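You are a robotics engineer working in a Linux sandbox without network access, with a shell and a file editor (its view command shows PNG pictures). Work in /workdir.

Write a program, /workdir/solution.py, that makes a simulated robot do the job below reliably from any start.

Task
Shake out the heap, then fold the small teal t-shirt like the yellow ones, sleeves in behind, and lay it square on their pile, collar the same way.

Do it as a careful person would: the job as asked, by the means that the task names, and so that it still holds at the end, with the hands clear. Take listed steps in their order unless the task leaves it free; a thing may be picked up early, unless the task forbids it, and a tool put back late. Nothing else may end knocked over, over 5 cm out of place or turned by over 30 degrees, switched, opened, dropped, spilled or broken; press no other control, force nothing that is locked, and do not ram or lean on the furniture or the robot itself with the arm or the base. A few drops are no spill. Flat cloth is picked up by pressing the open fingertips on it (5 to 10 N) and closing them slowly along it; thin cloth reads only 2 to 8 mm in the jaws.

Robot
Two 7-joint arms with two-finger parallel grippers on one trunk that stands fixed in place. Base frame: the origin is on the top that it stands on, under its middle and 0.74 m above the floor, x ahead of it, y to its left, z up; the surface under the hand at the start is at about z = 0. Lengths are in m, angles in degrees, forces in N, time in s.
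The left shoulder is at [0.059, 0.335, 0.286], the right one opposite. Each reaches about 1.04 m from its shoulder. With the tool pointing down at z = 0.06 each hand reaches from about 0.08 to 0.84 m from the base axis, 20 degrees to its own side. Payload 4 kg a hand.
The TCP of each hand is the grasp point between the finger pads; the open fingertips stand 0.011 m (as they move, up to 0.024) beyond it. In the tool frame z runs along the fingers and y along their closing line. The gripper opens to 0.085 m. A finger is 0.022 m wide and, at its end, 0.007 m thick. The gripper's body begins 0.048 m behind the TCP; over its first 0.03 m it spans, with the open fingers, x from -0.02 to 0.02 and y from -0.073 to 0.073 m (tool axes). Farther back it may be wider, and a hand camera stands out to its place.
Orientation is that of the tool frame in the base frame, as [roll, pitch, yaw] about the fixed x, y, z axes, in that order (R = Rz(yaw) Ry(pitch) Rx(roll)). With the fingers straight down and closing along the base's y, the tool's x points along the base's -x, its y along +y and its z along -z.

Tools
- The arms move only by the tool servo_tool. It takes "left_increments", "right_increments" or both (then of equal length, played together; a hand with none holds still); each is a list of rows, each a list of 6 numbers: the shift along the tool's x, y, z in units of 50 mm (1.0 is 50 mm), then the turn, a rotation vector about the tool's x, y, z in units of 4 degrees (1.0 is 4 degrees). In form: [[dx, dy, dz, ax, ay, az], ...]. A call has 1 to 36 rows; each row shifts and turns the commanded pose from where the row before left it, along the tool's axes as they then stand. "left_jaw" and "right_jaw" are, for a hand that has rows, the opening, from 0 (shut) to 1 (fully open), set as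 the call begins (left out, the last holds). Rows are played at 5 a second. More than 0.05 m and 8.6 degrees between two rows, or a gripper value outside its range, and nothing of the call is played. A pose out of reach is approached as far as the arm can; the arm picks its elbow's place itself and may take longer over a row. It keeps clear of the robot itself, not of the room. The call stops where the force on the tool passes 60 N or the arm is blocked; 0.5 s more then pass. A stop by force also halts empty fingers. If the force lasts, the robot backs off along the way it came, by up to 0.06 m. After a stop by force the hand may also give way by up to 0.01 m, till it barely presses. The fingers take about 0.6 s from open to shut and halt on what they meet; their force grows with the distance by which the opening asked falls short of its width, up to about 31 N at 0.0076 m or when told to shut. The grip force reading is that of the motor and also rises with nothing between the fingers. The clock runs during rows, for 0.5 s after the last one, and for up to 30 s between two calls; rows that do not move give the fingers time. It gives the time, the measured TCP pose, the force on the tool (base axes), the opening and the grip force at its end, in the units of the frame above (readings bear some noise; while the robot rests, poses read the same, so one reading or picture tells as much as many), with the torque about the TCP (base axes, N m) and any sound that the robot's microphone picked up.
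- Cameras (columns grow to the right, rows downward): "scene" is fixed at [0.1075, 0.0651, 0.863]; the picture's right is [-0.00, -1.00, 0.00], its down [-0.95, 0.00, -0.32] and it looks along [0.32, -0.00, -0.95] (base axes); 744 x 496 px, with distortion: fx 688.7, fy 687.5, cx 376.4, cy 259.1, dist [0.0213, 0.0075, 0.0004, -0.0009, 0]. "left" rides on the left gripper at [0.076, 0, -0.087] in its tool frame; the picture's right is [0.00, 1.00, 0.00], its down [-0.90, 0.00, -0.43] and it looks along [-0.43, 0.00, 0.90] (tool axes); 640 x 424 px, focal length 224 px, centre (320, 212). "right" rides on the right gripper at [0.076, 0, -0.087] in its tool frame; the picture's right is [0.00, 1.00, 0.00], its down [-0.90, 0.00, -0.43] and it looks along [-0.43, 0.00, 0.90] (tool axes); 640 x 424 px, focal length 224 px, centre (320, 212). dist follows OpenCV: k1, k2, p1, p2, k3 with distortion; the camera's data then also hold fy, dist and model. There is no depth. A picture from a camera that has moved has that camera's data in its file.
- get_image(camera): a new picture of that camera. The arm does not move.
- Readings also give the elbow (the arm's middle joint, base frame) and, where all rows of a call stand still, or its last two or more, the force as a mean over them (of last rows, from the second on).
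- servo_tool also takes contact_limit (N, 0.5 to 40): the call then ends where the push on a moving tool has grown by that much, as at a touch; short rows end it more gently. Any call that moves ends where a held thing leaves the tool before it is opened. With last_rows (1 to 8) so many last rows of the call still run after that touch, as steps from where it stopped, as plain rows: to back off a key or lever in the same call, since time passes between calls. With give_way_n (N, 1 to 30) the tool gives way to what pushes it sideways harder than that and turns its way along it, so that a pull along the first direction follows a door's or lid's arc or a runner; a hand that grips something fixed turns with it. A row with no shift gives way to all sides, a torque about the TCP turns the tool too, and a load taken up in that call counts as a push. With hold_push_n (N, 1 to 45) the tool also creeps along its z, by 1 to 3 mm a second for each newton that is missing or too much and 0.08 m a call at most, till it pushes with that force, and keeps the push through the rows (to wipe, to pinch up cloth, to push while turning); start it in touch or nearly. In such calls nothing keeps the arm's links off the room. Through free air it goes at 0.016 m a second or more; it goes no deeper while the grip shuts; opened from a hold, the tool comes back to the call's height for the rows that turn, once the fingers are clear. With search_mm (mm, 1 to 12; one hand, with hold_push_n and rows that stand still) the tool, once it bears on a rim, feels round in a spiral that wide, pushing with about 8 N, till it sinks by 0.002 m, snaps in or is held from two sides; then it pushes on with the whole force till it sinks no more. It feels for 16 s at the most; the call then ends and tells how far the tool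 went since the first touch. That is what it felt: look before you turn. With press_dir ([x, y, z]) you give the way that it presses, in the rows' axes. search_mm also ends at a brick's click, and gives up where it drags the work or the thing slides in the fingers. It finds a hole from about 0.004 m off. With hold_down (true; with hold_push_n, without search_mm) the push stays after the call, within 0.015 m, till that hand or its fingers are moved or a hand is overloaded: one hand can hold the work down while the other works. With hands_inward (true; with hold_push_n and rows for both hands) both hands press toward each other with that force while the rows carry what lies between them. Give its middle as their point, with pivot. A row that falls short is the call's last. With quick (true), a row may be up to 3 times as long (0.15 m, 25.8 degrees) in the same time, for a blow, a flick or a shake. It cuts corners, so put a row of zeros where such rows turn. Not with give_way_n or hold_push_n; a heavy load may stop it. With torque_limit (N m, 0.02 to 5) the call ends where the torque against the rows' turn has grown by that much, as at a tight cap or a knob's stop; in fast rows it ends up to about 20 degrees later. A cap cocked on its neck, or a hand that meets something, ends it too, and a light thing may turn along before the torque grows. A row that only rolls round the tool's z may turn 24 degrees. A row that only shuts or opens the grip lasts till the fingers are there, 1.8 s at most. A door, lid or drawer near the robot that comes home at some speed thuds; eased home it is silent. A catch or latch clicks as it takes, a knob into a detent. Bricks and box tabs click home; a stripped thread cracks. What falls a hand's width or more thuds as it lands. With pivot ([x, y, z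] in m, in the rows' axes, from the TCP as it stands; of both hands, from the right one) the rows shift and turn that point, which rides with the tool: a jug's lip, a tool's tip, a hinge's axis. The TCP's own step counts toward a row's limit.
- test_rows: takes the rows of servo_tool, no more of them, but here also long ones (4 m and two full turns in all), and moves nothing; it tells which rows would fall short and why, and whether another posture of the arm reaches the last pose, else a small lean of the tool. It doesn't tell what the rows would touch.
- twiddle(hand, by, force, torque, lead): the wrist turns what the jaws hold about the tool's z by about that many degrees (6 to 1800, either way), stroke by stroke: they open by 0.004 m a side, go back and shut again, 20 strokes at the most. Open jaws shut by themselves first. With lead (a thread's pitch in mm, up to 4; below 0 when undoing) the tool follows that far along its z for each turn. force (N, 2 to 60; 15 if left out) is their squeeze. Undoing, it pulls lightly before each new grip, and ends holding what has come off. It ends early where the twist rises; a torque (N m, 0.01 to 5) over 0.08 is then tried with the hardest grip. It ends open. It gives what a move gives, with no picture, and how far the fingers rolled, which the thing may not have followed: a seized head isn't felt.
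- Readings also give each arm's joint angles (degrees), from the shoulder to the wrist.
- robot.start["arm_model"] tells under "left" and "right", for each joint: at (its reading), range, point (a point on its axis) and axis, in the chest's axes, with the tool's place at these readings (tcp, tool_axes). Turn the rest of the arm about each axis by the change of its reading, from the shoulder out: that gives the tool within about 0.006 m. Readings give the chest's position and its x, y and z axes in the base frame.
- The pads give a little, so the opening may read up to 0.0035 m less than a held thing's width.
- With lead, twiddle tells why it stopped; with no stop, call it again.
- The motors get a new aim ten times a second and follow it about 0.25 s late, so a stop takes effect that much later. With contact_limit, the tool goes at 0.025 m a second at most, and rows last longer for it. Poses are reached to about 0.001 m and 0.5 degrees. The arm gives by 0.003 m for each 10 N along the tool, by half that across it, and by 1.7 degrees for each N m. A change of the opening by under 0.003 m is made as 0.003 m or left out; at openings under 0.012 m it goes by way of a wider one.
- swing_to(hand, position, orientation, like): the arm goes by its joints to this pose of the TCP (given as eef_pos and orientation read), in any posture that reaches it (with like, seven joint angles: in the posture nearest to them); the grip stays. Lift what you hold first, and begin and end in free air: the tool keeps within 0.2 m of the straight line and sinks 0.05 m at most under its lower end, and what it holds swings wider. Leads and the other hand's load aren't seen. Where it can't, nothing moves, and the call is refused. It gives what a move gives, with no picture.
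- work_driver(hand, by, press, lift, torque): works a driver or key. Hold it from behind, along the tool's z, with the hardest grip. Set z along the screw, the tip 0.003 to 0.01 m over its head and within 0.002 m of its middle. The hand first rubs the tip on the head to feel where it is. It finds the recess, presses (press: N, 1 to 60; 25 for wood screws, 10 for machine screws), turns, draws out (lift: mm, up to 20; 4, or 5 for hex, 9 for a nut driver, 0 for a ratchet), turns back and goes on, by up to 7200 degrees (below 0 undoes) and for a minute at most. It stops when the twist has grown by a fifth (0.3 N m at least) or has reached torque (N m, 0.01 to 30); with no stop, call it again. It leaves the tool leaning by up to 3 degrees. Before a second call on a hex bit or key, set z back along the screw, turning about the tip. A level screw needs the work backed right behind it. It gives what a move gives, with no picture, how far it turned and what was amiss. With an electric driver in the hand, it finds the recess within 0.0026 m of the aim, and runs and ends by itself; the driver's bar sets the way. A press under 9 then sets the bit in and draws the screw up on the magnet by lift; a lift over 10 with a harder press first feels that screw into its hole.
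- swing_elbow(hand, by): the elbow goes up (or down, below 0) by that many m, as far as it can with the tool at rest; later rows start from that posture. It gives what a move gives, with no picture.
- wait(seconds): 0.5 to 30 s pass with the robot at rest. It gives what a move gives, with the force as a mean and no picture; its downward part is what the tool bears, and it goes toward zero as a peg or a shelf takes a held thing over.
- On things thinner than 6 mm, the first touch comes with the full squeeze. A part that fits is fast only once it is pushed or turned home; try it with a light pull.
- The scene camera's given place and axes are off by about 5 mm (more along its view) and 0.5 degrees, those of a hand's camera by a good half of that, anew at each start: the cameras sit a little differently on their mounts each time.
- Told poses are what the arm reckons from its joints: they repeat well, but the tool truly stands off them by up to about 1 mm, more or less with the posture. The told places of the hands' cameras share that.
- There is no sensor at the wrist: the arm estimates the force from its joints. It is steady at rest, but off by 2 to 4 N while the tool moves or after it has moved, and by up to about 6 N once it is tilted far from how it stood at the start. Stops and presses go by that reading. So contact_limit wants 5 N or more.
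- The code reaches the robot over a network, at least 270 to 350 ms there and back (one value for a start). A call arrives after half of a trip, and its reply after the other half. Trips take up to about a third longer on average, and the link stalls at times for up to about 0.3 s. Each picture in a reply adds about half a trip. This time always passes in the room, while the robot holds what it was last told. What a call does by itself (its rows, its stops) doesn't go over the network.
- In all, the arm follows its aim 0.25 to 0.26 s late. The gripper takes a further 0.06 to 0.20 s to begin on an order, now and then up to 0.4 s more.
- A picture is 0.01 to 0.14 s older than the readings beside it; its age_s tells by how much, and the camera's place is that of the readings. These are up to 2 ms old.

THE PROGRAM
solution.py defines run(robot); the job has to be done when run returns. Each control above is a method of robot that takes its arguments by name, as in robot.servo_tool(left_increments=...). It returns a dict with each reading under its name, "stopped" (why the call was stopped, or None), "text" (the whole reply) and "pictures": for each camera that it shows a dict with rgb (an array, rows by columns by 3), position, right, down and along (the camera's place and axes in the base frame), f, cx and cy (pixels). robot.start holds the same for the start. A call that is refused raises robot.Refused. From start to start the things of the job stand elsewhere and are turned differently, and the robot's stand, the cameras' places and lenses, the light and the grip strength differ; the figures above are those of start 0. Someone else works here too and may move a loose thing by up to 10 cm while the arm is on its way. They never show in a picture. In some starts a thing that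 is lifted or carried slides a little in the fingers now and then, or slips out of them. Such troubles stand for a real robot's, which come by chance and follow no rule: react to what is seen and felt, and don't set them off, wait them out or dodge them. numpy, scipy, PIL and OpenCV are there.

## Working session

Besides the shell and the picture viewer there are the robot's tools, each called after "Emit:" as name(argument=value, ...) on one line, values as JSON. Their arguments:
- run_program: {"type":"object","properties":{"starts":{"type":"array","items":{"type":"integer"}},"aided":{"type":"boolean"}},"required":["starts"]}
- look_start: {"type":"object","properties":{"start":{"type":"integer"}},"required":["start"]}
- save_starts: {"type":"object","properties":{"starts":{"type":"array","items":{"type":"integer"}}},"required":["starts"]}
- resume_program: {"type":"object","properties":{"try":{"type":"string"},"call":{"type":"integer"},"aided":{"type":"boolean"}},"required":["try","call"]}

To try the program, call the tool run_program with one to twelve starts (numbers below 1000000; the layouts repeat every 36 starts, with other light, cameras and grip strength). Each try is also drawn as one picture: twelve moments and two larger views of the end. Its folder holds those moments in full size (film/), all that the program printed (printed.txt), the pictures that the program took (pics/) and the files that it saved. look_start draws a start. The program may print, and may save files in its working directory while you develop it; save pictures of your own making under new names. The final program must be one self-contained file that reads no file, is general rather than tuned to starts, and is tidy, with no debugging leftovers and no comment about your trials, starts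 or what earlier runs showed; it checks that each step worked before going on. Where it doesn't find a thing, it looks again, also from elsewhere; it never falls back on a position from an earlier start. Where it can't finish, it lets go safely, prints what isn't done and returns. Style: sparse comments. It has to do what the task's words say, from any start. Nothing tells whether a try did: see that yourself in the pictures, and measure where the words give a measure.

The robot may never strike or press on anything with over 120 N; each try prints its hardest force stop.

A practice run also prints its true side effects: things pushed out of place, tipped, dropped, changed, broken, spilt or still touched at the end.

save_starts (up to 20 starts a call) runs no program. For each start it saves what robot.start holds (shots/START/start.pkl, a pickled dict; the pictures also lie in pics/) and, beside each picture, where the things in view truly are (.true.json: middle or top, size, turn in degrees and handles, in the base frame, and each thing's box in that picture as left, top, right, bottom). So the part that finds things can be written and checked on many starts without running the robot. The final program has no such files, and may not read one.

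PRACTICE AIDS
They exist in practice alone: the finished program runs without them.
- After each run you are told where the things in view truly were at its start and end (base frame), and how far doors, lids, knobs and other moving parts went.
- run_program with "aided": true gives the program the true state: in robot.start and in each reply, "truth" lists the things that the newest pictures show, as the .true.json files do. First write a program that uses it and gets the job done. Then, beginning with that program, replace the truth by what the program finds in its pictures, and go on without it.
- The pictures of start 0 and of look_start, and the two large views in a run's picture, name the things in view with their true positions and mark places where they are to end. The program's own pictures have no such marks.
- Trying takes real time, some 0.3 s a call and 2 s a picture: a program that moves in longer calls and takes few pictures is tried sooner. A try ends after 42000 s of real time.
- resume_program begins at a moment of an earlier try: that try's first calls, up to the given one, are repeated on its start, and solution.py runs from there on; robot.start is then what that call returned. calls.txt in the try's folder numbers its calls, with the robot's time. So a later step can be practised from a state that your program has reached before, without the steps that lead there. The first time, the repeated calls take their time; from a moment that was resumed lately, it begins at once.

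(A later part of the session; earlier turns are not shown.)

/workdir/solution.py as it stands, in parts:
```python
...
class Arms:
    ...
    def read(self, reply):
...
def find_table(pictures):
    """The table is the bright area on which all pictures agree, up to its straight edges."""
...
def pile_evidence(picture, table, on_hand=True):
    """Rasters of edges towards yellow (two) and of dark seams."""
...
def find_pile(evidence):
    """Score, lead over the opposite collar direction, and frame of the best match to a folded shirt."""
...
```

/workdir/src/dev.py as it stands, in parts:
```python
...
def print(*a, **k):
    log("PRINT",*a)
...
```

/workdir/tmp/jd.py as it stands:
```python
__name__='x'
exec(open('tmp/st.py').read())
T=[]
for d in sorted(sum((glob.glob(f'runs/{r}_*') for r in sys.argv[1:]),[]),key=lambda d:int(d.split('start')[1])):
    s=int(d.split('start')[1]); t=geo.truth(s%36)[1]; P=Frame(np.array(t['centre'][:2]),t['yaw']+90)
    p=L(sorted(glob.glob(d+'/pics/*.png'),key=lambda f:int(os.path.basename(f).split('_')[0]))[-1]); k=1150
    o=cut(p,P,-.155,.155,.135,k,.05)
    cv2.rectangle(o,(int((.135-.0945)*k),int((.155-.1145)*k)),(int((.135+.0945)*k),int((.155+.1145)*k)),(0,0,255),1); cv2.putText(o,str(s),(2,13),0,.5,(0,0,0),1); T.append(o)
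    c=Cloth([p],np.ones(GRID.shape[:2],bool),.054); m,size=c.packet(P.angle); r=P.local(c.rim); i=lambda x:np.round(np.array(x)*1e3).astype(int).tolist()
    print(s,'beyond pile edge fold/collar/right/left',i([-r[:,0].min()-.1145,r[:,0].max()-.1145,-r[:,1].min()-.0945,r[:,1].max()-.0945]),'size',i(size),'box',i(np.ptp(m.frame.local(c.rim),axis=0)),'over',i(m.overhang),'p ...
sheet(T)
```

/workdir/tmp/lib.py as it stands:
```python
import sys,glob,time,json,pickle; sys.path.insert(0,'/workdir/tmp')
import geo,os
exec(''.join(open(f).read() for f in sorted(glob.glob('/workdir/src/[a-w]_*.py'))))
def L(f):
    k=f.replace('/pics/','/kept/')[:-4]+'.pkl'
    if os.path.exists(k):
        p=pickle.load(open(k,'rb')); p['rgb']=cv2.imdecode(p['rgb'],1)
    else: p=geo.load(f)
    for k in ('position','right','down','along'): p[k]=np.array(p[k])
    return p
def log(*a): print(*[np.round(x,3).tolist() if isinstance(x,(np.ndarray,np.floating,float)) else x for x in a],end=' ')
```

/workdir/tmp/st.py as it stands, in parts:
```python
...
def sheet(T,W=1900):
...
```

Emit:
run_program(starts=[1081,1084,1087,1090,1093,1096,1099,1102,1105,1108,1111,1114])

```text
start 1081: the program ran to its end; ended at 347 s after 166 calls; force stops 0; side effects: none; picture: runs/029_start1081/film.png
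truly, at the start (base frame, m): small teal t-shirt middle [0.287, 0.146, 0.031], its own corners (two of the hem, then the upper outer ends) [[0.254, 0.139, 0.008], [0.279, 0.129, 0.001], [0.335, 0.054, 0.001], [0.271, 0.249, 0.002]], the middle of its top edge [0.332, 0.158, 0.002], 21% lying open; folded yellow t-shirt middle [0.227, -0.124, 0.031], turned -88.0 degrees; folded yellow t-shirt middle [0.226, -0.132, 0.01], turned -91.0 degrees
truly, at the end (base frame, m): small teal t-shirt middle [0.219, -0.116, 0.054], its own corners (two of the hem, then the upper outer ends) [[0.309, -0.037, 0.043], [0.298, -0.175, 0.043], [0.238, -0.106, 0.056], [0.273, -0.139, 0.055]], the middle of its top edge [0.342, -0.116, 0.043], 29% lying open

start 1084: the program ran to its end; ended at 427 s after 205 calls; force stops 0; side effects: none; picture: runs/029_start1084/film.png
truly, at the start (base frame, m): small teal t-shirt middle [0.284, 0.223, 0.031], its own corners (two of the hem, then the upper outer ends) [[0.314, 0.239, 0.008], [0.287, 0.242, 0.001], [0.214, 0.301, 0.001], [0.324, 0.128, 0.002]], the middle of its top edge [0.243, 0.201, 0.002], 21% lying open; folded yellow t-shirt middle [0.269, 0.518, 0.031], turned 103.0 degrees; folded yellow t-shirt middle [0.267, 0.52, 0.01], turned 101.0 degrees
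truly, at the end (base frame, m): small teal t-shirt middle [0.283, 0.522, 0.054], its own corners (two of the hem, then the upper outer ends) [[0.219, 0.446, 0.046], [0.184, 0.528, 0.046], [0.253, 0.569, 0.06], [0.249, 0.469, 0.056]], the middle of its top edge [0.167, 0.495, 0.043], 27% lying open; folded yellow t-shirt middle [0.269, 0.518, 0.031], turned 103.0 degrees; folded yellow t-shirt middle [0.267, 0.52, 0.01], turned 101.0 degrees

start 1087: the program ran to its end; ended at 363 s after 172 calls; force stops 0; side effects: none; picture: runs/029_start1087/film.png
truly, at the start (base frame, m): small teal t-shirt middle [0.265, -0.16, 0.031], its own corners (two of the hem, then the upper outer ends) [[0.298, -0.156, 0.008], [0.274, -0.144, 0.001], [0.226, -0.064, 0.001], [0.27, -0.264, 0.002]], the middle of its top edge [0.218, -0.168, 0.002], 22% lying open; folded yellow t-shirt middle [0.311, 0.108, 0.031], turned 102.0 degrees; folded yellow t-shirt middle [0.309, 0.11, 0.01], turned 100.0 degrees
truly, at the end (base frame, m): small teal t-shirt middle [0.323, 0.103, 0.053], its own corners (two of the hem, then the upper outer ends) [[0.245, 0.039, 0.047], [0.215, 0.132, 0.046], [0.272, 0.132, 0.051], [0.289, 0.05, 0.056]], the middle of its top edge [0.21, 0.081, 0.043], 28% lying open

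start 1090: the program ran to its end; ended at 357 s after 171 calls; force stops 0; side effects: none; picture: runs/029_start1090/film.png
truly, at the start (base frame, m): small teal t-shirt middle [0.341, -0.074, 0.031], its own corners (two of the hem, then the upper outer ends) [[0.374, -0.07, 0.008], [0.35, -0.058, 0.001], [0.301, 0.022, 0.001], [0.347, -0.178, 0.002]], the middle of its top edge [0.294, -0.082, 0.002], 22% lying open; folded yellow t-shirt middle [0.371, 0.209, 0.031], turned 101.0 degrees; folded yellow t-shirt middle [0.369, 0.211, 0.01], turned 99.0 degrees
truly, at the end (base frame, m): small teal t-shirt middle [0.38, 0.204, 0.054], its own corners (two of the hem, then the upper outer ends) [[0.31, 0.145, 0.052], [0.304, 0.227, 0.048], [0.362, 0.176, 0.062], [0.331, 0.198, 0.049]], the middle of its top edge [0.26, 0.187, 0.043], 29% lying open

start 1093: the program ran to its end; ended at 838 s after 383 calls; force stops 0; side effects: none; picture: runs/029_start1093/film.png
truly, at the start (base frame, m): small teal t-shirt middle [0.202, -0.039, 0.031], its own corners (two of the hem, then the upper outer ends) [[0.234, -0.027, 0.008], [0.208, -0.021, 0.001], [0.141, 0.045, 0.001], [0.232, -0.139, 0.002]], the middle of its top edge [0.159, -0.058, 0.002], 21% lying open; folded yellow t-shirt middle [0.285, 0.235, 0.031], turned 75.0 degrees; folded yellow t-shirt middle [0.289, 0.243, 0.01], turned 72.0 degrees
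truly, at the end (base frame, m): small teal t-shirt middle [0.291, 0.223, 0.053], its own corners (two of the hem, then the upper outer ends) [[0.178, 0.15, 0.041], [0.224, 0.293, 0.05], [0.285, 0.303, 0.054], [0.235, 0.169, 0.056]], the middle of its top edge [0.176, 0.257, 0.043], 30% lying open
Going on from a fresh look: its collar is not in the middle.

start 1096: the program ran to its end; ended at 330 s after 160 calls; force stops 0; side effects: none; picture: runs/029_start1096/film.png
truly, at the start (base frame, m): small teal t-shirt middle [0.322, -0.003, 0.031], its own corners (two of the hem, then the upper outer ends) [[0.354, -0.016, 0.008], [0.339, 0.006, 0.001], [0.335, 0.1, 0.001], [0.276, -0.096, 0.002]], the middle of its top edge [0.278, 0.013, 0.002], 22% lying open; folded yellow t-shirt middle [0.517, 0.231, 0.031], turned 32.0 degrees; folded yellow t-shirt middle [0.526, 0.235, 0.01], turned 29.0 degrees
truly, at the end (base frame, m): small teal t-shirt middle [0.518, 0.217, 0.054], its own corners (two of the hem, then the upper outer ends) [[0.435, 0.267, 0.047], [0.501, 0.32, 0.049], [0.477, 0.223, 0.056], [0.512, 0.238, 0.048]], the middle of its top edge [0.454, 0.312, 0.043], 27% lying open

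start 1099: the program ran to its end; ended at 350 s after 172 calls; force stops 0; side effects: none; picture: runs/029_start1099/film.png
truly, at the start (base frame, m): small teal t-shirt middle [0.241, -0.071, 0.031], its own corners (two of the hem, then the upper outer ends) [[0.266, -0.093, 0.008], [0.26, -0.068, 0.001], [0.29, 0.021, 0.001], [0.166, -0.142, 0.002]], the middle of its top edge [0.206, -0.04, 0.002], 21% lying open; folded yellow t-shirt middle [0.462, 0.158, 0.031], turned 20.0 degrees; folded yellow t-shirt middle [0.468, 0.155, 0.01], turned 17.0 degrees
truly, at the end (base frame, m): small teal t-shirt middle [0.468, 0.148, 0.055], its own corners (two of the hem, then the upper outer ends) [[0.38, 0.236, 0.05], [0.465, 0.232, 0.049], [0.482, 0.151, 0.057], [0.409, 0.187, 0.051]], the middle of its top edge [0.433, 0.253, 0.043], 27% lying open

start 1102: the program ran to its end; ended at 392 s after 184 calls; force stops 0; side effects: none; picture: runs/029_start1102/film.png
truly, at the start (base frame, m): small teal t-shirt middle [0.28, 0.145, 0.031], its own corners (two of the hem, then the upper outer ends) [[0.246, 0.145, 0.008], [0.268, 0.13, 0.001], [0.306, 0.044, 0.001], [0.289, 0.248, 0.002]], the middle of its top edge [0.327, 0.146, 0.002], 21% lying open; folded yellow t-shirt middle [0.237, -0.137, 0.031], turned -60.0 degrees; folded yellow t-shirt middle [0.239, -0.148, 0.01], turned -63.0 degrees
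truly, at the end (base frame, m): small teal t-shirt middle [0.223, -0.132, 0.055], its own corners (two of the hem, then the upper outer ends) [[0.282, -0.038, 0.049], [0.324, -0.12, 0.048], [0.28, -0.153, 0.054], [0.234, -0.076, 0.063]], the middle of its top edge [0.32, -0.08, 0.045], 27% lying open

start 1105: the program ran to its end; ended at 346 s after 164 calls; force stops 0; side effects: none; picture: runs/029_start1105/film.png
truly, at the start (base frame, m): small teal t-shirt middle [0.392, -0.064, 0.031], its own corners (two of the hem, then the upper outer ends) [[0.424, -0.052, 0.008], [0.398, -0.046, 0.001], [0.331, 0.02, 0.001], [0.423, -0.163, 0.002]], the middle of its top edge [0.349, -0.083, 0.002], 22% lying open; folded yellow t-shirt middle [0.374, 0.251, 0.031], turned 79.0 degrees; folded yellow t-shirt middle [0.377, 0.262, 0.01], turned 76.0 degrees
truly, at the end (base frame, m): small teal t-shirt middle [0.379, 0.249, 0.055], its own corners (two of the hem, then the upper outer ends) [[0.28, 0.216, 0.047], [0.302, 0.29, 0.047], [0.368, 0.312, 0.059], [0.32, 0.219, 0.056]], the middle of its top edge [0.257, 0.271, 0.041], 27% lying open; folded yellow t-shirt middle [0.374, 0.251, 0.031], turned 79.0 degrees; folded yellow t-shirt middle [0.377, 0.262, 0.01], turned 76.0 degrees

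start 1108: the program ran to its end; ended at 387 s after 182 calls; force stops 0; side effects: none; picture: runs/029_start1108/film.png
truly, at the start (base frame, m): small teal t-shirt middle [0.292, 0.099, 0.031], its own corners (two of the hem, then the upper outer ends) [[0.324, 0.109, 0.008], [0.299, 0.117, 0.001], [0.236, 0.186, 0.001], [0.317, -0.002, 0.002]], the middle of its top edge [0.248, 0.083, 0.002], 22% lying open; folded yellow t-shirt middle [0.343, 0.363, 0.031], turned 79.0 degrees; folded yellow t-shirt middle [0.347, 0.374, 0.01], turned 76.0 degrees
truly, at the end (base frame, m): small teal t-shirt middle [0.358, 0.354, 0.054], its own corners (two of the hem, then the upper outer ends) [[0.26, 0.326, 0.057], [0.284, 0.394, 0.059], [0.336, 0.393, 0.055], [0.309, 0.366, 0.06]], the middle of its top edge [0.248, 0.386, 0.043], 28% lying open; folded yellow t-shirt middle [0.343, 0.363, 0.031], turned 79.0 degrees; folded yellow t-shirt middle [0.347, 0.374, 0.01], turned 76.0 degrees

start 1111: the program ran to its end; ended at 363 s after 165 calls; force stops 0; side effects: none; picture: runs/029_start1111/film.png
truly, at the start (base frame, m): small teal t-shirt middle [0.381, 0.133, 0.031], its own corners (two of the hem, then the upper outer ends) [[0.41, 0.15, 0.008], [0.384, 0.152, 0.001], [0.308, 0.208, 0.001], [0.426, 0.04, 0.002]], the middle of its top edge [0.341, 0.109, 0.002], 21% lying open; folded yellow t-shirt middle [0.361, 0.451, 0.031], turned 117.0 degrees; folded yellow t-shirt middle [0.359, 0.462, 0.01], turned 115.0 degrees
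truly, at the end (base frame, m): small teal t-shirt middle [0.366, 0.457, 0.054], its own corners (two of the hem, then the upper outer ends) [[0.307, 0.378, 0.046], [0.267, 0.445, 0.046], [0.33, 0.49, 0.057], [0.336, 0.406, 0.051]], the middle of its top edge [0.257, 0.412, 0.043], 28% lying open; folded yellow t-shirt middle [0.361, 0.451, 0.031], turned 117.0 degrees; folded yellow t-shirt middle [0.359, 0.462, 0.01], turned 115.0 degrees

start 1114: the program ran to its end; ended at 1614 s after 839 calls; force stops 0; side effects: none; picture: runs/029_start1114/film.png
truly, at the start (base frame, m): small teal t-shirt middle [0.252, -0.145, 0.031], its own corners (two of the hem, then the upper outer ends) [[0.285, -0.143, 0.008], [0.263, -0.13, 0.001], [0.219, -0.046, 0.001], [0.25, -0.249, 0.002]], the middle of its top edge [0.205, -0.15, 0.002], 22% lying open; folded yellow t-shirt middle [0.3, 0.107, 0.031], turned 84.0 degrees; folded yellow t-shirt middle [0.302, 0.121, 0.01], turned 82.0 degrees
truly, at the end (base frame, m): small teal t-shirt middle [0.309, 0.096, 0.054], its own corners (two of the hem, then the upper outer ends) [[0.201, 0.014, 0.047], [0.216, 0.145, 0.043], [0.286, 0.16, 0.052], [0.263, 0.049, 0.055]], the middle of its top edge [0.194, 0.113, 0.043], 28% lying open
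Going on from a fresh look: the pile was not found.
Checking the fold: the shirt is no longer where it was seen.
Going on from a fresh look: the pile was not found.
Checking the fold: a hand fell short of its aim.
Checking the fold: a hand fell short of its aim.
Checking the fold: stopped in row 8 (right hand): the arm was blocked (arm near the robot's body); the commanded pose is now the measured one.
Checking the fold: stopped in row 8 (right hand): the arm was blocked (arm near the robot's body); the commanded pose is now the measured one.
Checking the fold: stopped in row 8 (right hand): the arm was blocked (arm near the robot's body); the commanded pose is now the measured one.
Checking the fold: stopped in row 8 (right hand): the arm was blocked (arm near the robot's body); the commanded pose is now the measured one.
Going on from a fresh look: the shirt could not be folded.
Checking the fold: the shirt is no longer where it was seen.
```

```bash
cd /workdir && cat tmp/t24.py && python tmp/t24.py 029 && python tmp/jd.py 029
```

```text
__name__='x'
exec(open('tmp/st.py').read())
exec(open('solution.py').read())
ALL=np.ones(GRID.shape[:2],bool)
for d in sorted(sum((glob.glob(f'runs/{r}_*') for r in sys.argv[1:]),[])):
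    fs=sorted(glob.glob(d+'/pics/*.png'),key=lambda f:int(os.path.basename(f).split('_')[0])); N=[int(os.path.basename(f).split('_')[0]) for f in fs]
    single=[f for f,n in zip(fs,N) if n>4 and n-1 not in N and n+1 not in N and 'scene' not in f]
    t=geo.truth(int(d.split('start')[1]))[1]; near=length(GRID-t['centre'][:2])<.2; E=next(r for r in (find_pile(pile_evidence(L(f),near)) for f in single[-2::-1] if length(L(f)['position'][:2]-t['centre'][:2])<.15) if r[0]>.7)[2]; c=Cloth([L(single[-1])],ALL,.054)
    j=Job.__new__(Job); j.room=Room(ALL,E); j.look=lambda *a:c
    try: j.aim=Frame(np.zeros(2),0); j.inspect(LEEWAYS[0]); r='ok'
    except Trouble as t: r=t
    m,size=c.packet(E.angle); e=E.local(c.rim); i=lambda x:np.round(np.array(x)*1e3).astype(int).tolist()
    print(d[5:],'edges',i([-e[:,0].min()-.1145,e[:,0].max()-.1145,-e[:,1].min()-.0945,e[:,1].max()-.0945]),'size',i(size),'box',i(np.ptp(e,axis=0)),'out',i(m.overhang),'collar',i(c.collar(m.frame)),'turn %.0f'%wrap(m.frame.angle-E.angle),r)
029_start1081 edges [0, 1, -1, 12] size [229, 194] box [230, 200] out 4 collar -2 turn -1 ok
029_start1084 edges [8, -4, -7, -3] size [232, 171] box [233, 179] out 11 collar -9 turn 2 ok
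029_start1087 edges [5, -6, -3, 6] size [227, 181] box [228, 191] out 9 collar -4 turn -1 ok
029_start1090 edges [4, 5, 1, 8] size [235, 186] box [238, 198] out 7 collar 0 turn -5 ok
029_start1093 edges [3, -5, -11, 11] size [227, 182] box [228, 189] out 7 collar -3 turn -1 ok
029_start1096 edges [7, -13, -2, 10] size [224, 181] box [223, 196] out 12 collar -4 turn 2 ok
029_start1099 edges [5, -8, 7, -5] size [221, 182] box [227, 191] out 7 collar 7 turn -5 ok
029_start1102 edges [2, -11, -9, 4] size [220, 176] box [219, 184] out 7 collar -3 turn -2 ok
029_start1105 edges [0, 5, -7, -5] size [233, 174] box [234, 178] out 11 collar 0 turn -1 ok
029_start1108 edges [11, -11, 1, 9] size [228, 194] box [230, 200] out 5 collar -8 turn -2 ok
029_start1111 edges [2, -3, 4, -6] size [226, 178] box [229, 187] out 9 collar -5 turn -4 ok
029_start1114 edges [6, -10, -9, 19] size [225, 189] box [226, 200] out 7 collar -7 turn 0 its edges are off those of the pile
1081 beyond pile edge fold/collar/right/left [-5, 5, -4, 16] size [229, 194] box [229, 200] over 4 print 2 turn -1
1084 beyond pile edge fold/collar/right/left [4, 1, -8, 0] size [232, 171] box [232, 179] over 11 print -5 turn 3
1087 beyond pile edge fold/collar/right/left [5, -7, -6, 9] size [227, 181] box [227, 191] over 9 print -2 turn -0
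1090 beyond pile edge fold/collar/right/left [4, 3, -4, 11] size [235, 186] box [233, 194] over 7 print 0 turn -4
1093 beyond pile edge fold/collar/right/left [6, -8, -7, 7] size [227, 182] box [227, 189] over 8 print -6 turn -0
1096 beyond pile edge fold/collar/right/left [3, -8, -2, 10] size [224, 181] box [225, 197] over 12 print 0 turn 3
1099 beyond pile edge fold/collar/right/left [0, -5, 5, -5] size [221, 182] box [221, 189] over 7 print -4 turn -4
1102 beyond pile edge fold/collar/right/left [-5, -5, -15, 9] size [220, 176] box [220, 183] over 7 print 0 turn -1
1105 beyond pile edge fold/collar/right/left [-3, 7, -2, -7] size [233, 174] box [233, 179] over 11 print -7 turn 0
1108 beyond pile edge fold/collar/right/left [10, -9, -1, 12] size [228, 194] box [228, 198] over 5 print -2 turn -2
1111 beyond pile edge fold/collar/right/left [-3, 1, 5, -7] size [226, 178] box [226, 186] over 9 print -3 turn -3
1114 beyond pile edge fold/collar/right/left [1, -5, -9, 20] size [225, 189] box [226, 200] over 7 print -9 turn 1
```

View /workdir/tmp/a.jpg

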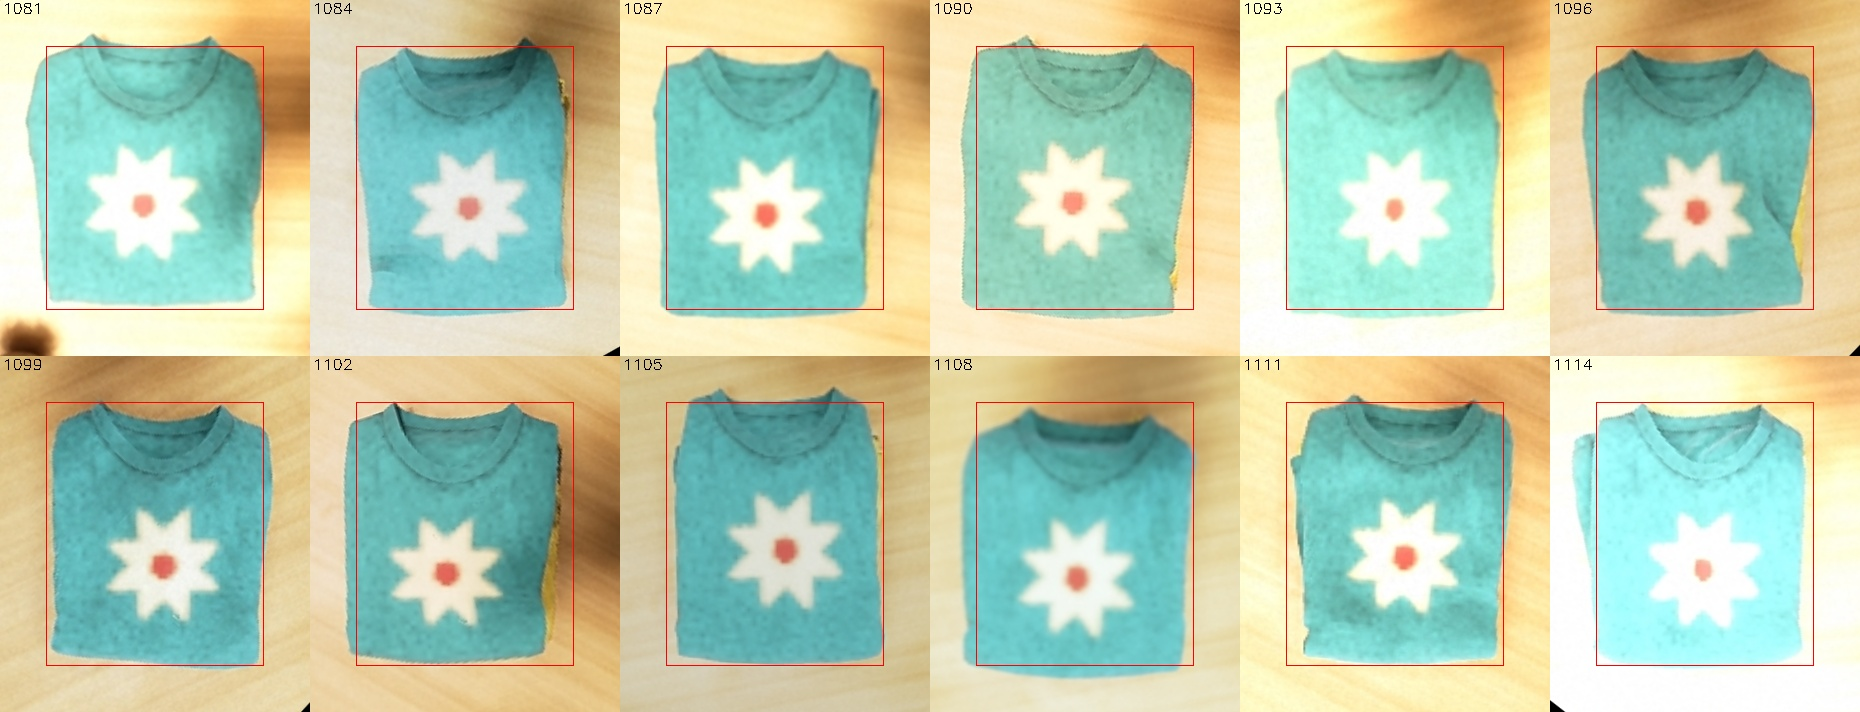

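```bash
cd /workdir && ls runs/029_start1114/pics/*.png | wc -l && ls runs/029_start1114/pics | grep png | head -80 | tr '\n' ' ' && cat tmp/st.py && sed -n 1,5p runs/029_start1114/calls.txt | cut -c1-300 && cat tmp/un.py
```

```text
227
000_left.png 000_right.png 000_scene.png 002_left.png 003_right.png 004_scene.png 006_left.png 009_right.png 013_left.png 014_right.png 021_left.png 022_right.png 023_scene.png 054_left.png 060_left.png 061_right.png 069_left.png 070_right.png 072_scene.png 086_left.png 088_left.png 095_left.png 096_right.png 103_left.png 104_right.png 106_left.png 107_right.png 109_left.png 110_right.png 118_left.png 120_left.png 124_left.png 125_right.png 131_left.png 132_right.png 134_left.png 135_right.png 137_left.png 138_right.png 146_left.png 148_left.png 154_left.png 155_right.png 165_right.png 167_left.png 170_right.png 172_left.png 175_left.png 181_left.png 182_right.png 191_left.png 192_right.png 193_scene.png 207_left.png 212_left.png 213_right.png 220_left.png 221_right.png 222_scene.png 241_left.png 243_left.png 252_left.png 253_right.png 260_left.png 261_right.png 262_scene.png 277_left.png 284_left.png 285_right.png 292_left.png 293_right.png 294_scene.png 305_left.png 308_left.png 312_left.png 313_right.png 318_left.png 319_right.png 321_left.png 322_right.png exec(open('tmp/lib.py').read())
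import re
# st.py run px_per_m kinds(e.g. h2 3 R) starts
def fr(l):
    m=re.search(r'origin=array\((\[.*?\])\), angle=(?:np.float64\()?([-\d.e]+)',l); return Frame(np.array(eval(m[1])),float(m[2]))
def cut(p,f,u0,u1,hv,k,z):
    u,v=np.meshgrid(u1-np.arange(int((u1-u0)*k))/k,hv-np.arange(int(2*hv*k))/k,indexing='ij')
    w=f.world(np.dstack([u,v])); return colours(p,np.dstack([w,0*u+z]))[0].astype(np.uint8)[:,:,::-1].copy()
def tiles(d,k,kinds):
    T=[]; pics=[]; s=d.split('start')[1]; looks=[json.loads(l) for l in open(d+'/looks.jsonl')]
    for l in open(d+'/log.txt'):
        m=re.match(r"  look \w+ \['(.*?)'",l)
        if m: pics.append(m[1]); continue
        if l.startswith('pile'): pile=fr(l)
        kind='h' if l.startswith('hem') else l[6] if l.startswith('stage') else 'R' if l.startswith('RESULT') else None
        if not kind or kind not in kinds: continue
        p=L(d+'/pics/'+pics[-1])
        if kind in 'h01': o=cut(p,fr(l),-.03,.47,.25,k,.005)
        elif kind=='2': o=cut(p,fr(l),-.03,.47,.125,k,.005)
        elif kind=='3': o=cut(p,fr(l),.18,.47,.13,k,.01)
        else:
            ts=[t for x in looks for t in x['truth'] if 'yellow' in t['name'] and t['centre'][2]>.02]
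            if ts: pile=Frame(np.array(ts[-1]['centre'][:2]),ts[-1]['yaw']+90)
            o=cut(p,pile,-.145,.145,.13,k,.05)
            cv2.rectangle(o,(int((.13-.0945)*k),int((.145-.1145)*k)),(int((.13+.0945)*k),int((.145+.1145)*k)),(0,0,255),1)
        cv2.putText(o,f"{s}:{pics[-1][:3]}",(2,11),0,.38,(0,0,0),1); T.append(o)
    return T
def sheet(T,W=1900):
    rows=[[]]
    for t in T:
        if sum(x.shape[1] for x in rows[-1])+t.shape[1]>W: rows.append([])
        rows[-1].append(t)
    W=max(sum(x.shape[1] for x in r) for r in rows); R=[]
    for r in rows:
        h=max(x.shape[0] for x in r); a=np.hstack([np.pad(x,((0,h-x.shape[0]),(0,0),(0,0))) for x in r]); R.append(np.pad(a,((0,0),(0,W-a.shape[1]),(0,0))))
    cv2.imwrite('tmp/a.jpg',np.vstack(R))
if __name__=='__main__':
    ds=[f'runs/{sys.argv[1]}_start{s}' for s in sys.argv[4:]] or sorted(glob.glob(f'runs/{sys.argv[1]}_*'),key=lambda d:int(d.split('start')[1]))
    sheet(sum((tiles(d,float(sys.argv[2]),sys.argv[3]) for d in ds),[]))
1 4.1 s servo_tool
2 4.4 s get_image
3 4.8 s get_image
4 5.3 s get_image
5 8.6 s servo_tool
__name__='x'
exec(open('tmp/st.py').read())
# un.py run k starts : stage tiles from an unaided run
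T=[]; k=float(sys.argv[2])
for s in sys.argv[3:]:
    d=f'runs/{sys.argv[1]}_start{s}'; t=geo.truth(int(s)%36)[1]; P=Frame(np.array(t['centre'][:2]),t['yaw']+90)
    fs=sorted(glob.glob(d+'/pics/*.png'),key=lambda f:int(os.path.basename(f).split('_')[0])); ns={int(os.path.basename(f).split('_')[0]) for f in fs}
    for f in fs:
        n=int(os.path.basename(f).split('_')[0])
        if 'scene' in f or n-1 in ns or n+1 in ns: continue
        p=L(f); c=Cloth([p],np.ones(GRID.shape[:2],bool),.005)
        if not c.found: continue
        i=lambda x:np.round(np.array(x)*1e3).astype(int).tolist()
        if length(c.middle-P.origin)<.07:
            c=Cloth([p],np.ones(GRID.shape[:2],bool),.054); m,size=c.packet(P.angle); r=P.local(c.rim)
            o=cut(p,P,-.155,.155,.135,k,.05); cv2.rectangle(o,(int((.135-.0945)*k),int((.155-.1145)*k)),(int((.135+.0945)*k),int((.155+.1145)*k)),(0,0,255),1)
            print(s,n,'beyond fold/collar/right/left',i([-r[:,0].min()-.1145,r[:,0].max()-.1145,-r[:,1].min()-.0945,r[:,1].max()-.0945]),'size',i(size),'match',i(m[:3]),'turn %.0f'%wrap(m.frame.angle-P.angle))
        else:
            best=None
            for st in (2,3):
                if abs(c.area-(.074,.037)[st-2])>.012: continue
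                ms=[c.match(STAGES[st],a) for a in range(0,360,45)]; m=min(ms,key=first)
                if m.mean<.012: best=(st,m)
            if not best: continue
            st,m=best
            o=cut(p,m.frame,-.03,.47,.125,k,.005) if st==2 else cut(p,m.frame,.18,.47,.13,k,.01)
            print('   ',s,n,'stage',st,i(m[:3]))
        cv2.putText(o,f'{s}:{n}',(2,13),0,.45,(0,0,0),1); T.append(o)
sheet(T)
```

```bash
cd /workdir && sed -n 338,425p solution.py; echo ......; sed -n 700,900p solution.py
```

```text
                self.swing_by_joints(rest)
                self.swing_by_joints(goal)
            if self.distance(goal) > 0.02:
                raise


# ---------------------------------------------------------------- seeing

CELL = 0.0025
CORNER = np.array([-0.05, -0.85])
GRID = CORNER + CELL * np.moveaxis(np.mgrid[:400, :680], 0, -1)
PILE_TOP = 0.042
PILE_BOX = np.array([[-0.117, -0.094], [0.112, 0.095]])
BODY_HALF, BODY_LENGTH = 0.16, 0.435
PACKET_MIDDLE = 0.325


def mirrored(left, right=None):
    return np.array(left + [(u, -v) for u, v in (right or left)[::-1] if v])


def resampled(line, step):
    run = np.r_[0, np.cumsum(length(np.diff(line, axis=0)))]
    marks = np.linspace(0, run[-1], int(run[-1] / step) + 2)
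    return np.c_[np.interp(marks, run, line[:, 0]), np.interp(marks, run, line[:, 1])]


def closed(line):
    return np.r_[line, line[:1]]


# Outlines as (towards the collar, to the left): a yellow shirt from its middle, the teal one from its hem.
FOLDED = mirrored([(0.094, 0), (0.097, 0.03), (0.104, 0.049), (0.092, 0.058), (0.082, 0.088), (0, 0.089),
                   (-0.1, 0.082), (-0.11, 0.072), (-0.112, 0)])
NECKLINE = mirrored([(0.08, -0.053), (0.06, -0.045), (0.045, -0.03), (0.036, 0)])
NECK = [(0.422, 0), (BODY_LENGTH, 0.047), (0.42, 0.058), (0.408, 0.091)]
OPEN_SIDE = NECK + [(0.385, 0.16), (0.35, 0.21), (0.265, 0.185), (0.265, BODY_HALF), (0, BODY_HALF), (0, 0)]
FOLDED_SIDE = NECK + [(0, 0.085), (0, 0)]
SPREAD, STRIP = mirrored(OPEN_SIDE), mirrored(FOLDED_SIDE)
PACKET = mirrored(NECK + [(0.223, 0.089), (0.213, 0.08), (0.213, 0)])
STAGES = (SPREAD, mirrored(FOLDED_SIDE, OPEN_SIDE), STRIP, PACKET)


class Frame(namedtuple("Frame", "origin angle")):
    def world(self, points):
        return self.origin + turned(points, self.angle)

    def local(self, points):
        return turned(points - self.origin, -self.angle)


def sample(raster, points):
    cells = np.moveaxis((np.atleast_2d(points) - CORNER) / CELL, -1, 0)
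    return ndimage.map_coordinates(raster, cells, order=1, output=float, mode="nearest")


def filled(polygon):
    cells = np.round((polygon - CORNER) / CELL).astype(np.int32)[:, ::-1]
    return cv2.fillPoly(np.zeros(GRID.shape[:2], np.uint8), [cells.copy()], 1) > 0


def depth(mask):
    """How far each cell lies inside the mask (m); below 0 outside."""
    inside, outside = (cv2.distanceTransform(m.astype(np.uint8), cv2.DIST_L2, 5) for m in (mask, ~mask))
    return np.clip(np.where(mask, inside - 0.5, 0.5 - outside), -1e4, 1e4) * CELL


def grown(mask, by):
    return depth(mask) > -by


def main_part(mask, weight=1.0):
    labels, count = ndimage.label(mask)
    return labels == np.bincount(labels.ravel(), (mask * weight).ravel())[1:].argmax() + 1 if count else mask


def project(picture, points):
    d = points - picture["position"]
    ahead = np.maximum(d @ picture["along"], 1e-3)
    x, y = d @ picture["right"] / ahead, d @ picture["down"] / ahead
    if picture.get("dist") is not None:
        k1, k2, p1, p2, k3 = picture["dist"]
        r = np.minimum(x * x + y * y, 1.5)
        gain = 1 + k1 * r + k2 * r ** 2 + k3 * r ** 3
        x, y = x * gain + 2 * p1 * x * y + p2 * (r + 2 * x * x), y * gain + p1 * (r + 2 * y * y) + 2 * p2 * x * y
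    return picture["f"] * x + picture["cx"], picture.get("fy", picture["f"]) * y + picture["cy"]


......
    best = (costs.argsort(1)[:, :2] + np.arange(len(costs))[:, None] * len(hold.tilts)).reshape(len(yaws), -1)
    return np.c_[poses, slant, tilt][best], costs.ravel()[best], balls[best.ravel()]


def leading_up(before, after, hands):
    """Holds from one to the next that do not cross the arms."""
    def state(hold):
        line = (hold.a - hold.b) * SIDE[hands[0]]
        return np.array([*(hold.a + hold.b) / 2, hold.z, wrap(heading(line) - 90), length(line) / 2])

    start, change = state(before), state(after) - state(before)
    count = int(max(length(change[:3]) / 0.15, abs(change[3]) / 25)) + 1
    states = [start + change * k / count for k in range(1, count)]
    return [hold_across(Frame(s[:2], s[3]), 0, s[4] * SIDE[hands[0]], s[2]) for s in states] + [after]


def plan_holds(holds, hands, dense=True, at=None, firm=0.015):
    """Poses for holds[i] and the way there are legs[i]; hands[0] has grip a. With at, the grips are taken already.

    A change of slant wrings the cloth; firm is its cost for each degree.
    """
    legs = [holds[:1]] + [leading_up(a, b, hands) if dense else [b] for a, b in zip(holds, holds[1:])]
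    offsets, steps = {}, []
    for hold in sum(legs, []):
        places = dict(zip(hands, hold[:2]))
        facing = wrap(heading(places["left"] - places["right"]) - 90)
        options = []
        for hand in HANDS:
            if not steps:
                yaws = [at[hand][3]] if at else [unwound(hand, places[hand], facing + turn) for turn in (90, -90)]
                offsets[hand] = np.array(yaws) - facing
            inward = unit(places[OTHER[hand]] - places[hand])
            if at and not steps:
                taken = np.array([[[*at[hand], at[hand][4:] @ inward, 0]]])
                options.append((taken, np.zeros((1, 1)), posture(hand, at[hand])[1]))
            else:
                options.append(hand_options(hand, places[hand], hold, inward, facing + offsets[hand]))
        (left, cost_l, balls_l), (right, cost_r, balls_r) = options
        costs = meeting(balls_l, balls_r).reshape(cost_l.shape + cost_r.shape) + np.add.outer(cost_l, cost_r)
        if hold.bend:
            costs += (np.subtract.outer(left[..., 7], right[..., 7]) / 16) ** 2
        steps.append((left, right, costs.transpose(0, 2, 1, 3)))
    bounds = sum(costs.min((2, 3)) for _, _, costs in steps)
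    best = (np.inf, [])
    for (i, j), bound in sorted(np.ndenumerate(bounds), key=lambda item: item[1]):
        if bound < best[0]:
            chain = [(left[i], right[j], costs[i, j]) for left, right, costs in steps]
            best = min(best, smoothest(chain, firm, 1 / 40 ** 2 if dense else 0), key=first)
    path = iter(best[1])
    return Plan(best[0], hands, [[next(path) for _ in leg] for leg in legs])


def smoothest(steps, firm, calm):
    """Pick a pose for each hand from each step, so that the costs and the changes of lean stay small."""
    def changes(before, after):
        change = before[:, None, 4:] - after[:, 4:]
        return calm * (change[..., :2] ** 2).sum(2) + firm * np.abs(change[..., 2])

    totals, links = [steps[0][2]], []
    for before, (left, right, costs) in zip(steps, steps[1:]):
        links.append((changes(before[0], left), changes(before[1], right)))
        total = (totals[-1][:, None] + links[-1][0][:, :, None]).min(0)
        totals.append((total[:, :, None] + links[-1][1]).min(1) + costs)
    picks = [np.unravel_index(totals[-1].argmin(), totals[-1].shape)]
    for total, (left, right) in zip(totals[-2::-1], links[::-1]):
        i, j = picks[-1]
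        picks.append(np.unravel_index((total + np.add.outer(left[:, i], right[:, j])).argmin(), total.shape))
    path = [{"left": left[i, :6], "right": right[j, :6]} for (left, right, _), (i, j) in zip(steps, picks[::-1])]
    return totals[-1].min(), path


def best_plan(holds, dense=True, **options):
    return min((plan_holds(holds, hands, dense, **options) for hands in ORDERS), key=first)


# ---------------------------------------------------------------- where to work

INSET = 0.012
HEM_HANG = 0.415
PACKET_GRIP = 0.068
PACKET_BITE = 0.014
PACKET_FIRM = 0.24
LEAST_COST = 1.2


def arched(start, end, arch):
    return [start, Hold((start.a + end.a) / 2, (start.b + end.b) / 2, arch * length(end.a - start.a), ANY_TILT[:3]), end]


def side_fold(frame, side, hem=(INSET, 0.148), sleeve=(0.345, 0.18), ends=(0.05, 0.05)):
    grips = np.array([hem, sleeve])
    return arched(Hold(*frame.world(grips * [1, side]), 0, UPRIGHT),
                  Hold(*frame.world(np.c_[grips[:, 0], ends] * [1, side]), 0.028, TRAILING * side), 0.375)


def half_fold(frame, half=0.083, total=BODY_LENGTH):
    return arched(hold_across(frame, INSET, half - 0.015, 0, UPRIGHT),
                  hold_across(frame, 2 * total - 0.498, half - 0.015, 0.02, -TRAILING), 0.35)


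def off_table(fold, half=PACKET_GRIP, bite=PACKET_BITE):
    return [hold_across(fold, bite, half, 0, SCOOP, -0.0003), hold_across(fold, 0.05, half, 0.1),
            hold_across(fold, 0.1, half, 0.295)]


def onto_pile(pile, half=PACKET_GRIP, bite=PACKET_BITE, size=0.22):
    """The packet hangs from its fold, brushes the pile's collar end and is drawn out over the pile."""
    end = bite + 0.009 - size / 2
    return [hold_across(pile, end + 0.22, -half, 0.295), hold_across(pile, end + 0.235, -half, 0.225),
            hold_across(pile, end + 0.185, -half, 0.205),
            hold_across(pile, end + 0.045, -half, PILE_TOP + 0.03, TRAILING, 0.00028),
            hold_across(pile, end, -half, PILE_TOP + 0.016, TRAILING, 0.00028)]


def hanging(hands, x, facing, span, height):
    return hold_across(Frame(np.array([x, 0]), facing), 0, SIDE[hands[0]] * span / 2, height)


def laying(frame, half, hang):
    """Draw hanging cloth out on the table, so that its held edge ends at the frame's origin."""
    return [hold_across(frame, hang + 0.05, half, hang), hold_across(frame, hang / 2 + 0.025, half, hang / 2),
            hold_across(frame, 0.02, half, 0.015, TRAILING)]


class Room:
    """The free part of the table, and the best places on it for each step."""

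    def __init__(self, table, pile):
        self.table, self.pile, self.fold_sites = table, pile, {}
        edge, stack = depth(table), -depth(filled(pile.world(FOLDED)))
        robot = np.min([length(GRID - [0.01, 0]) - 0.06] + [length(GRID - base) - 0.05 for base in BASES.values()], 0)
        self.for_cloth = np.min([edge + 0.03, stack - 0.015, robot - 0.01], 0)
        self.for_fingers = np.min([edge - 0.022, stack - 0.05, robot - 0.03], 0)
        self.on_pile = -stack

    def crowding(self, origins, angle, cloth, grips):
        rooms = [sample(free, np.atleast_2d(origins)[:, None] + turned(points, angle)).min(1)
                 for free, points in ((self.for_cloth, cloth), (self.for_fingers, grips))]
        return 2 * sum(strain(room, 750) for room in rooms)

    def search(self, outline, grips, costs, tries, polish=0):
        """The frame where the outline and grips have room and the sum of the costs is least, after that sum."""
        def total(frame):
            return self.crowding(*frame, cloth, grips)[0] + sum(cost(frame) for cost in costs)

        rim = resampled(closed(outline), 0.04)
        middle = rim.mean(0)
        cloth = np.r_[outline, rim, (rim[::4] + middle) / 2, [middle]]
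        cells = np.array(list(product(np.arange(0.25, 0.6, 0.06), np.arange(-0.36, 0.37, 0.06))))
        places = cells[:, None] + list(product((0, -0.02, 0.02), repeat=2))
        options = []
        for angle in range(-180, 180, 15):
            origins = places - turned(middle, angle)
            crowd = self.crowding(origins.reshape(-1, 2), angle, cloth, grips).reshape(len(cells), -1)
            rank = crowd.min(1) + 15 * length(cells - [0.4, 0])
            options += [(rank[i], crowd[i, k], Frame(origins[i, k], angle)) for i, k in enumerate(crowd.argmin(1))]
        queue = sorted((crowd, n, 0, frame) for n, (_, crowd, frame) in enumerate(sorted(options, key=first)[:tries]))
        found = []
        while len(found) < max(polish, 1):
            value, n, done, frame = heappop(queue)
            if done < len(costs):
                heappush(queue, (value + costs[done](frame) - LEAST_COST, n, done + 1, frame))
            else:
                found.append((value + done * LEAST_COST, frame))
        for _, frame in found[:polish]:
            score, frame = refined(lambda f: -total(f), frame, 3, 50)
            found.append((-score, frame))
        return min(found, key=first)

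    def fold_site(self, hands):
        """Where hands that hold the hem in this order best lay the shirt face down, after its cost."""
        def lifted(frame):
            return off_table(Frame(frame.world((0.215, 0)), frame.angle))

        if hands not in self.fold_sites:
            costs = [lambda f: plan_holds(laying(f, 0.148, HEM_HANG), hands, False).cost,
                     lambda f: best_plan(half_fold(f), False).cost,
                     lambda f: best_plan(lifted(f)[:1] + onto_pile(self.pile)[1::3], False, firm=PACKET_FIRM).cost / 2,
                     lambda f: best_plan(side_fold(f, 1), False).cost,
                     lambda f: best_plan(side_fold(f, -1), False).cost,
                     lambda f: best_plan(lifted(f) + onto_pile(self.pile), firm=PACKET_FIRM).cost / 3]
            grips = mirrored([(0.345, 0.175), (INSET, 0.148), (0.005, 0.07)])
            self.fold_sites[hands] = self.search(SPREAD, grips, costs, 400, 2)
        return self.fold_sites[hands]

    def lay_site(self, half, hang, holding=HANDS, at=None):
        """Cost, frame and order of hands for laying out what is held, to be taken up again by other corners."""
        sites = []
        for hands in ORDERS:
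            start = held(at, hands) if at else hanging(hands, 0.4, 0, 2 * half, 0.46)
            if len(holding) == 2:
                outline = mirrored([(hang - 0.03, 0.17), (0.1, 0.18), (0, half + 0.01)])
                grips = mirrored([(hang - 0.08, 0.15), (INSET, half)])
            else:
                line = [0, half if holding[0] == hands[0] else -half]
                outline, grips = mirrored([(hang, 0.08), (0, 0.03)]) + line, np.array([(0, 0), (hang - 0.05, 0)]) + line
            costs = [lambda f: best_plan([Hold(*f.world(grips[[0, -1]]), 0, UPRIGHT)]).cost,
                     lambda f: plan_holds([start] + laying(f, half, hang), hands, False, at).cost / 2,
                     lambda f: plan_holds([start] + laying(f, half, hang), hands, True, at).cost]
            sites.append((*self.search(outline, grips, costs, 150, 1), hands))
        return min(sites, key=first)
```

View /workdir/runs/029_start1114/film.png

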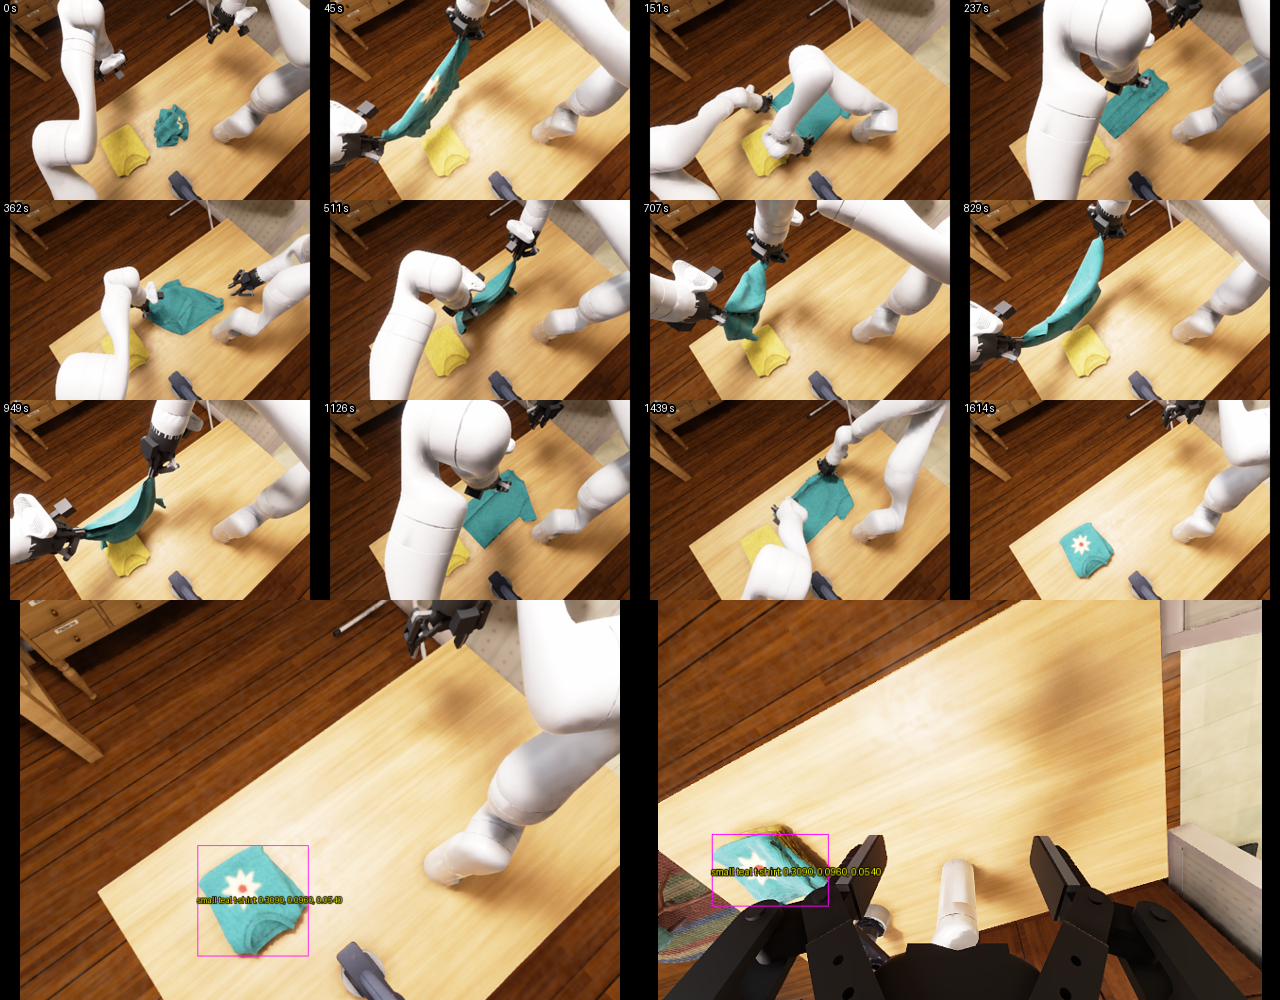

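```bash
cd /workdir && cat > tmp/t26.py <<'E'
__name__='x'
exec(open('tmp/st.py').read())
exec(open('solution.py').read())
d='runs/029_start1114/pics/'
table=find_table([L(d+'002_left.png'),L(d+'003_right.png')])
T=[]
for seq in (['006_left','009_right'],['167_left','170_right','172_left']):
    ev=[]
    for n in seq:
        p=L(d+n+'.png'); ev.append(pile_evidence(p,table))
        print(n,'single',find_pile(ev[-1]),'mean',find_pile(np.mean(ev[-2:],0))[:2])
        T.append(p['rgb'][:,:,::-1].astype(np.uint8))
sheet(T,1930)
E
python tmp/t26.py
```

```text
006_left single (np.float64(1.1053846465645845), np.float64(0.33884786958898316), Frame(origin=array([0.2958064 , 0.10551566]), angle=np.float64(174.76205682206015))) mean (np.float64(1.1053846465645845), np.float64(0.33884786958898316))
009_right single (np.float64(0.5534068745008464), np.float64(0.027921410303456073), Frame(origin=array([ 0.43686595, -0.74135998]), angle=np.float64(361.51215575153816))) mean (np.float64(0.7723877237824344), np.float64(0.24019805734325705))
167_left single (np.float64(0.5222379415640392), np.float64(0.0683853695113672), Frame(origin=array([0.45565685, 0.25776559]), angle=np.float64(268.1310129035302))) mean (np.float64(0.5222379415640392), np.float64(0.0683853695113672))
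170_right single (np.float64(0.4891517842124736), np.float64(0.0218305052811128), Frame(origin=array([0.44590868, 0.29894151]), angle=np.float64(181.22287908832385))) mean (np.float64(0.3454369568883797), np.float64(0.01243847157650807))
172_left single (np.float64(0.48184140892699523), np.float64(0.014752566074011542), Frame(origin=array([0.4675159, 0.2684808]), angle=np.float64(269.19377033331506))) mean (np.float64(0.4398184529104642), np.float64(0.015373482283511375))
```

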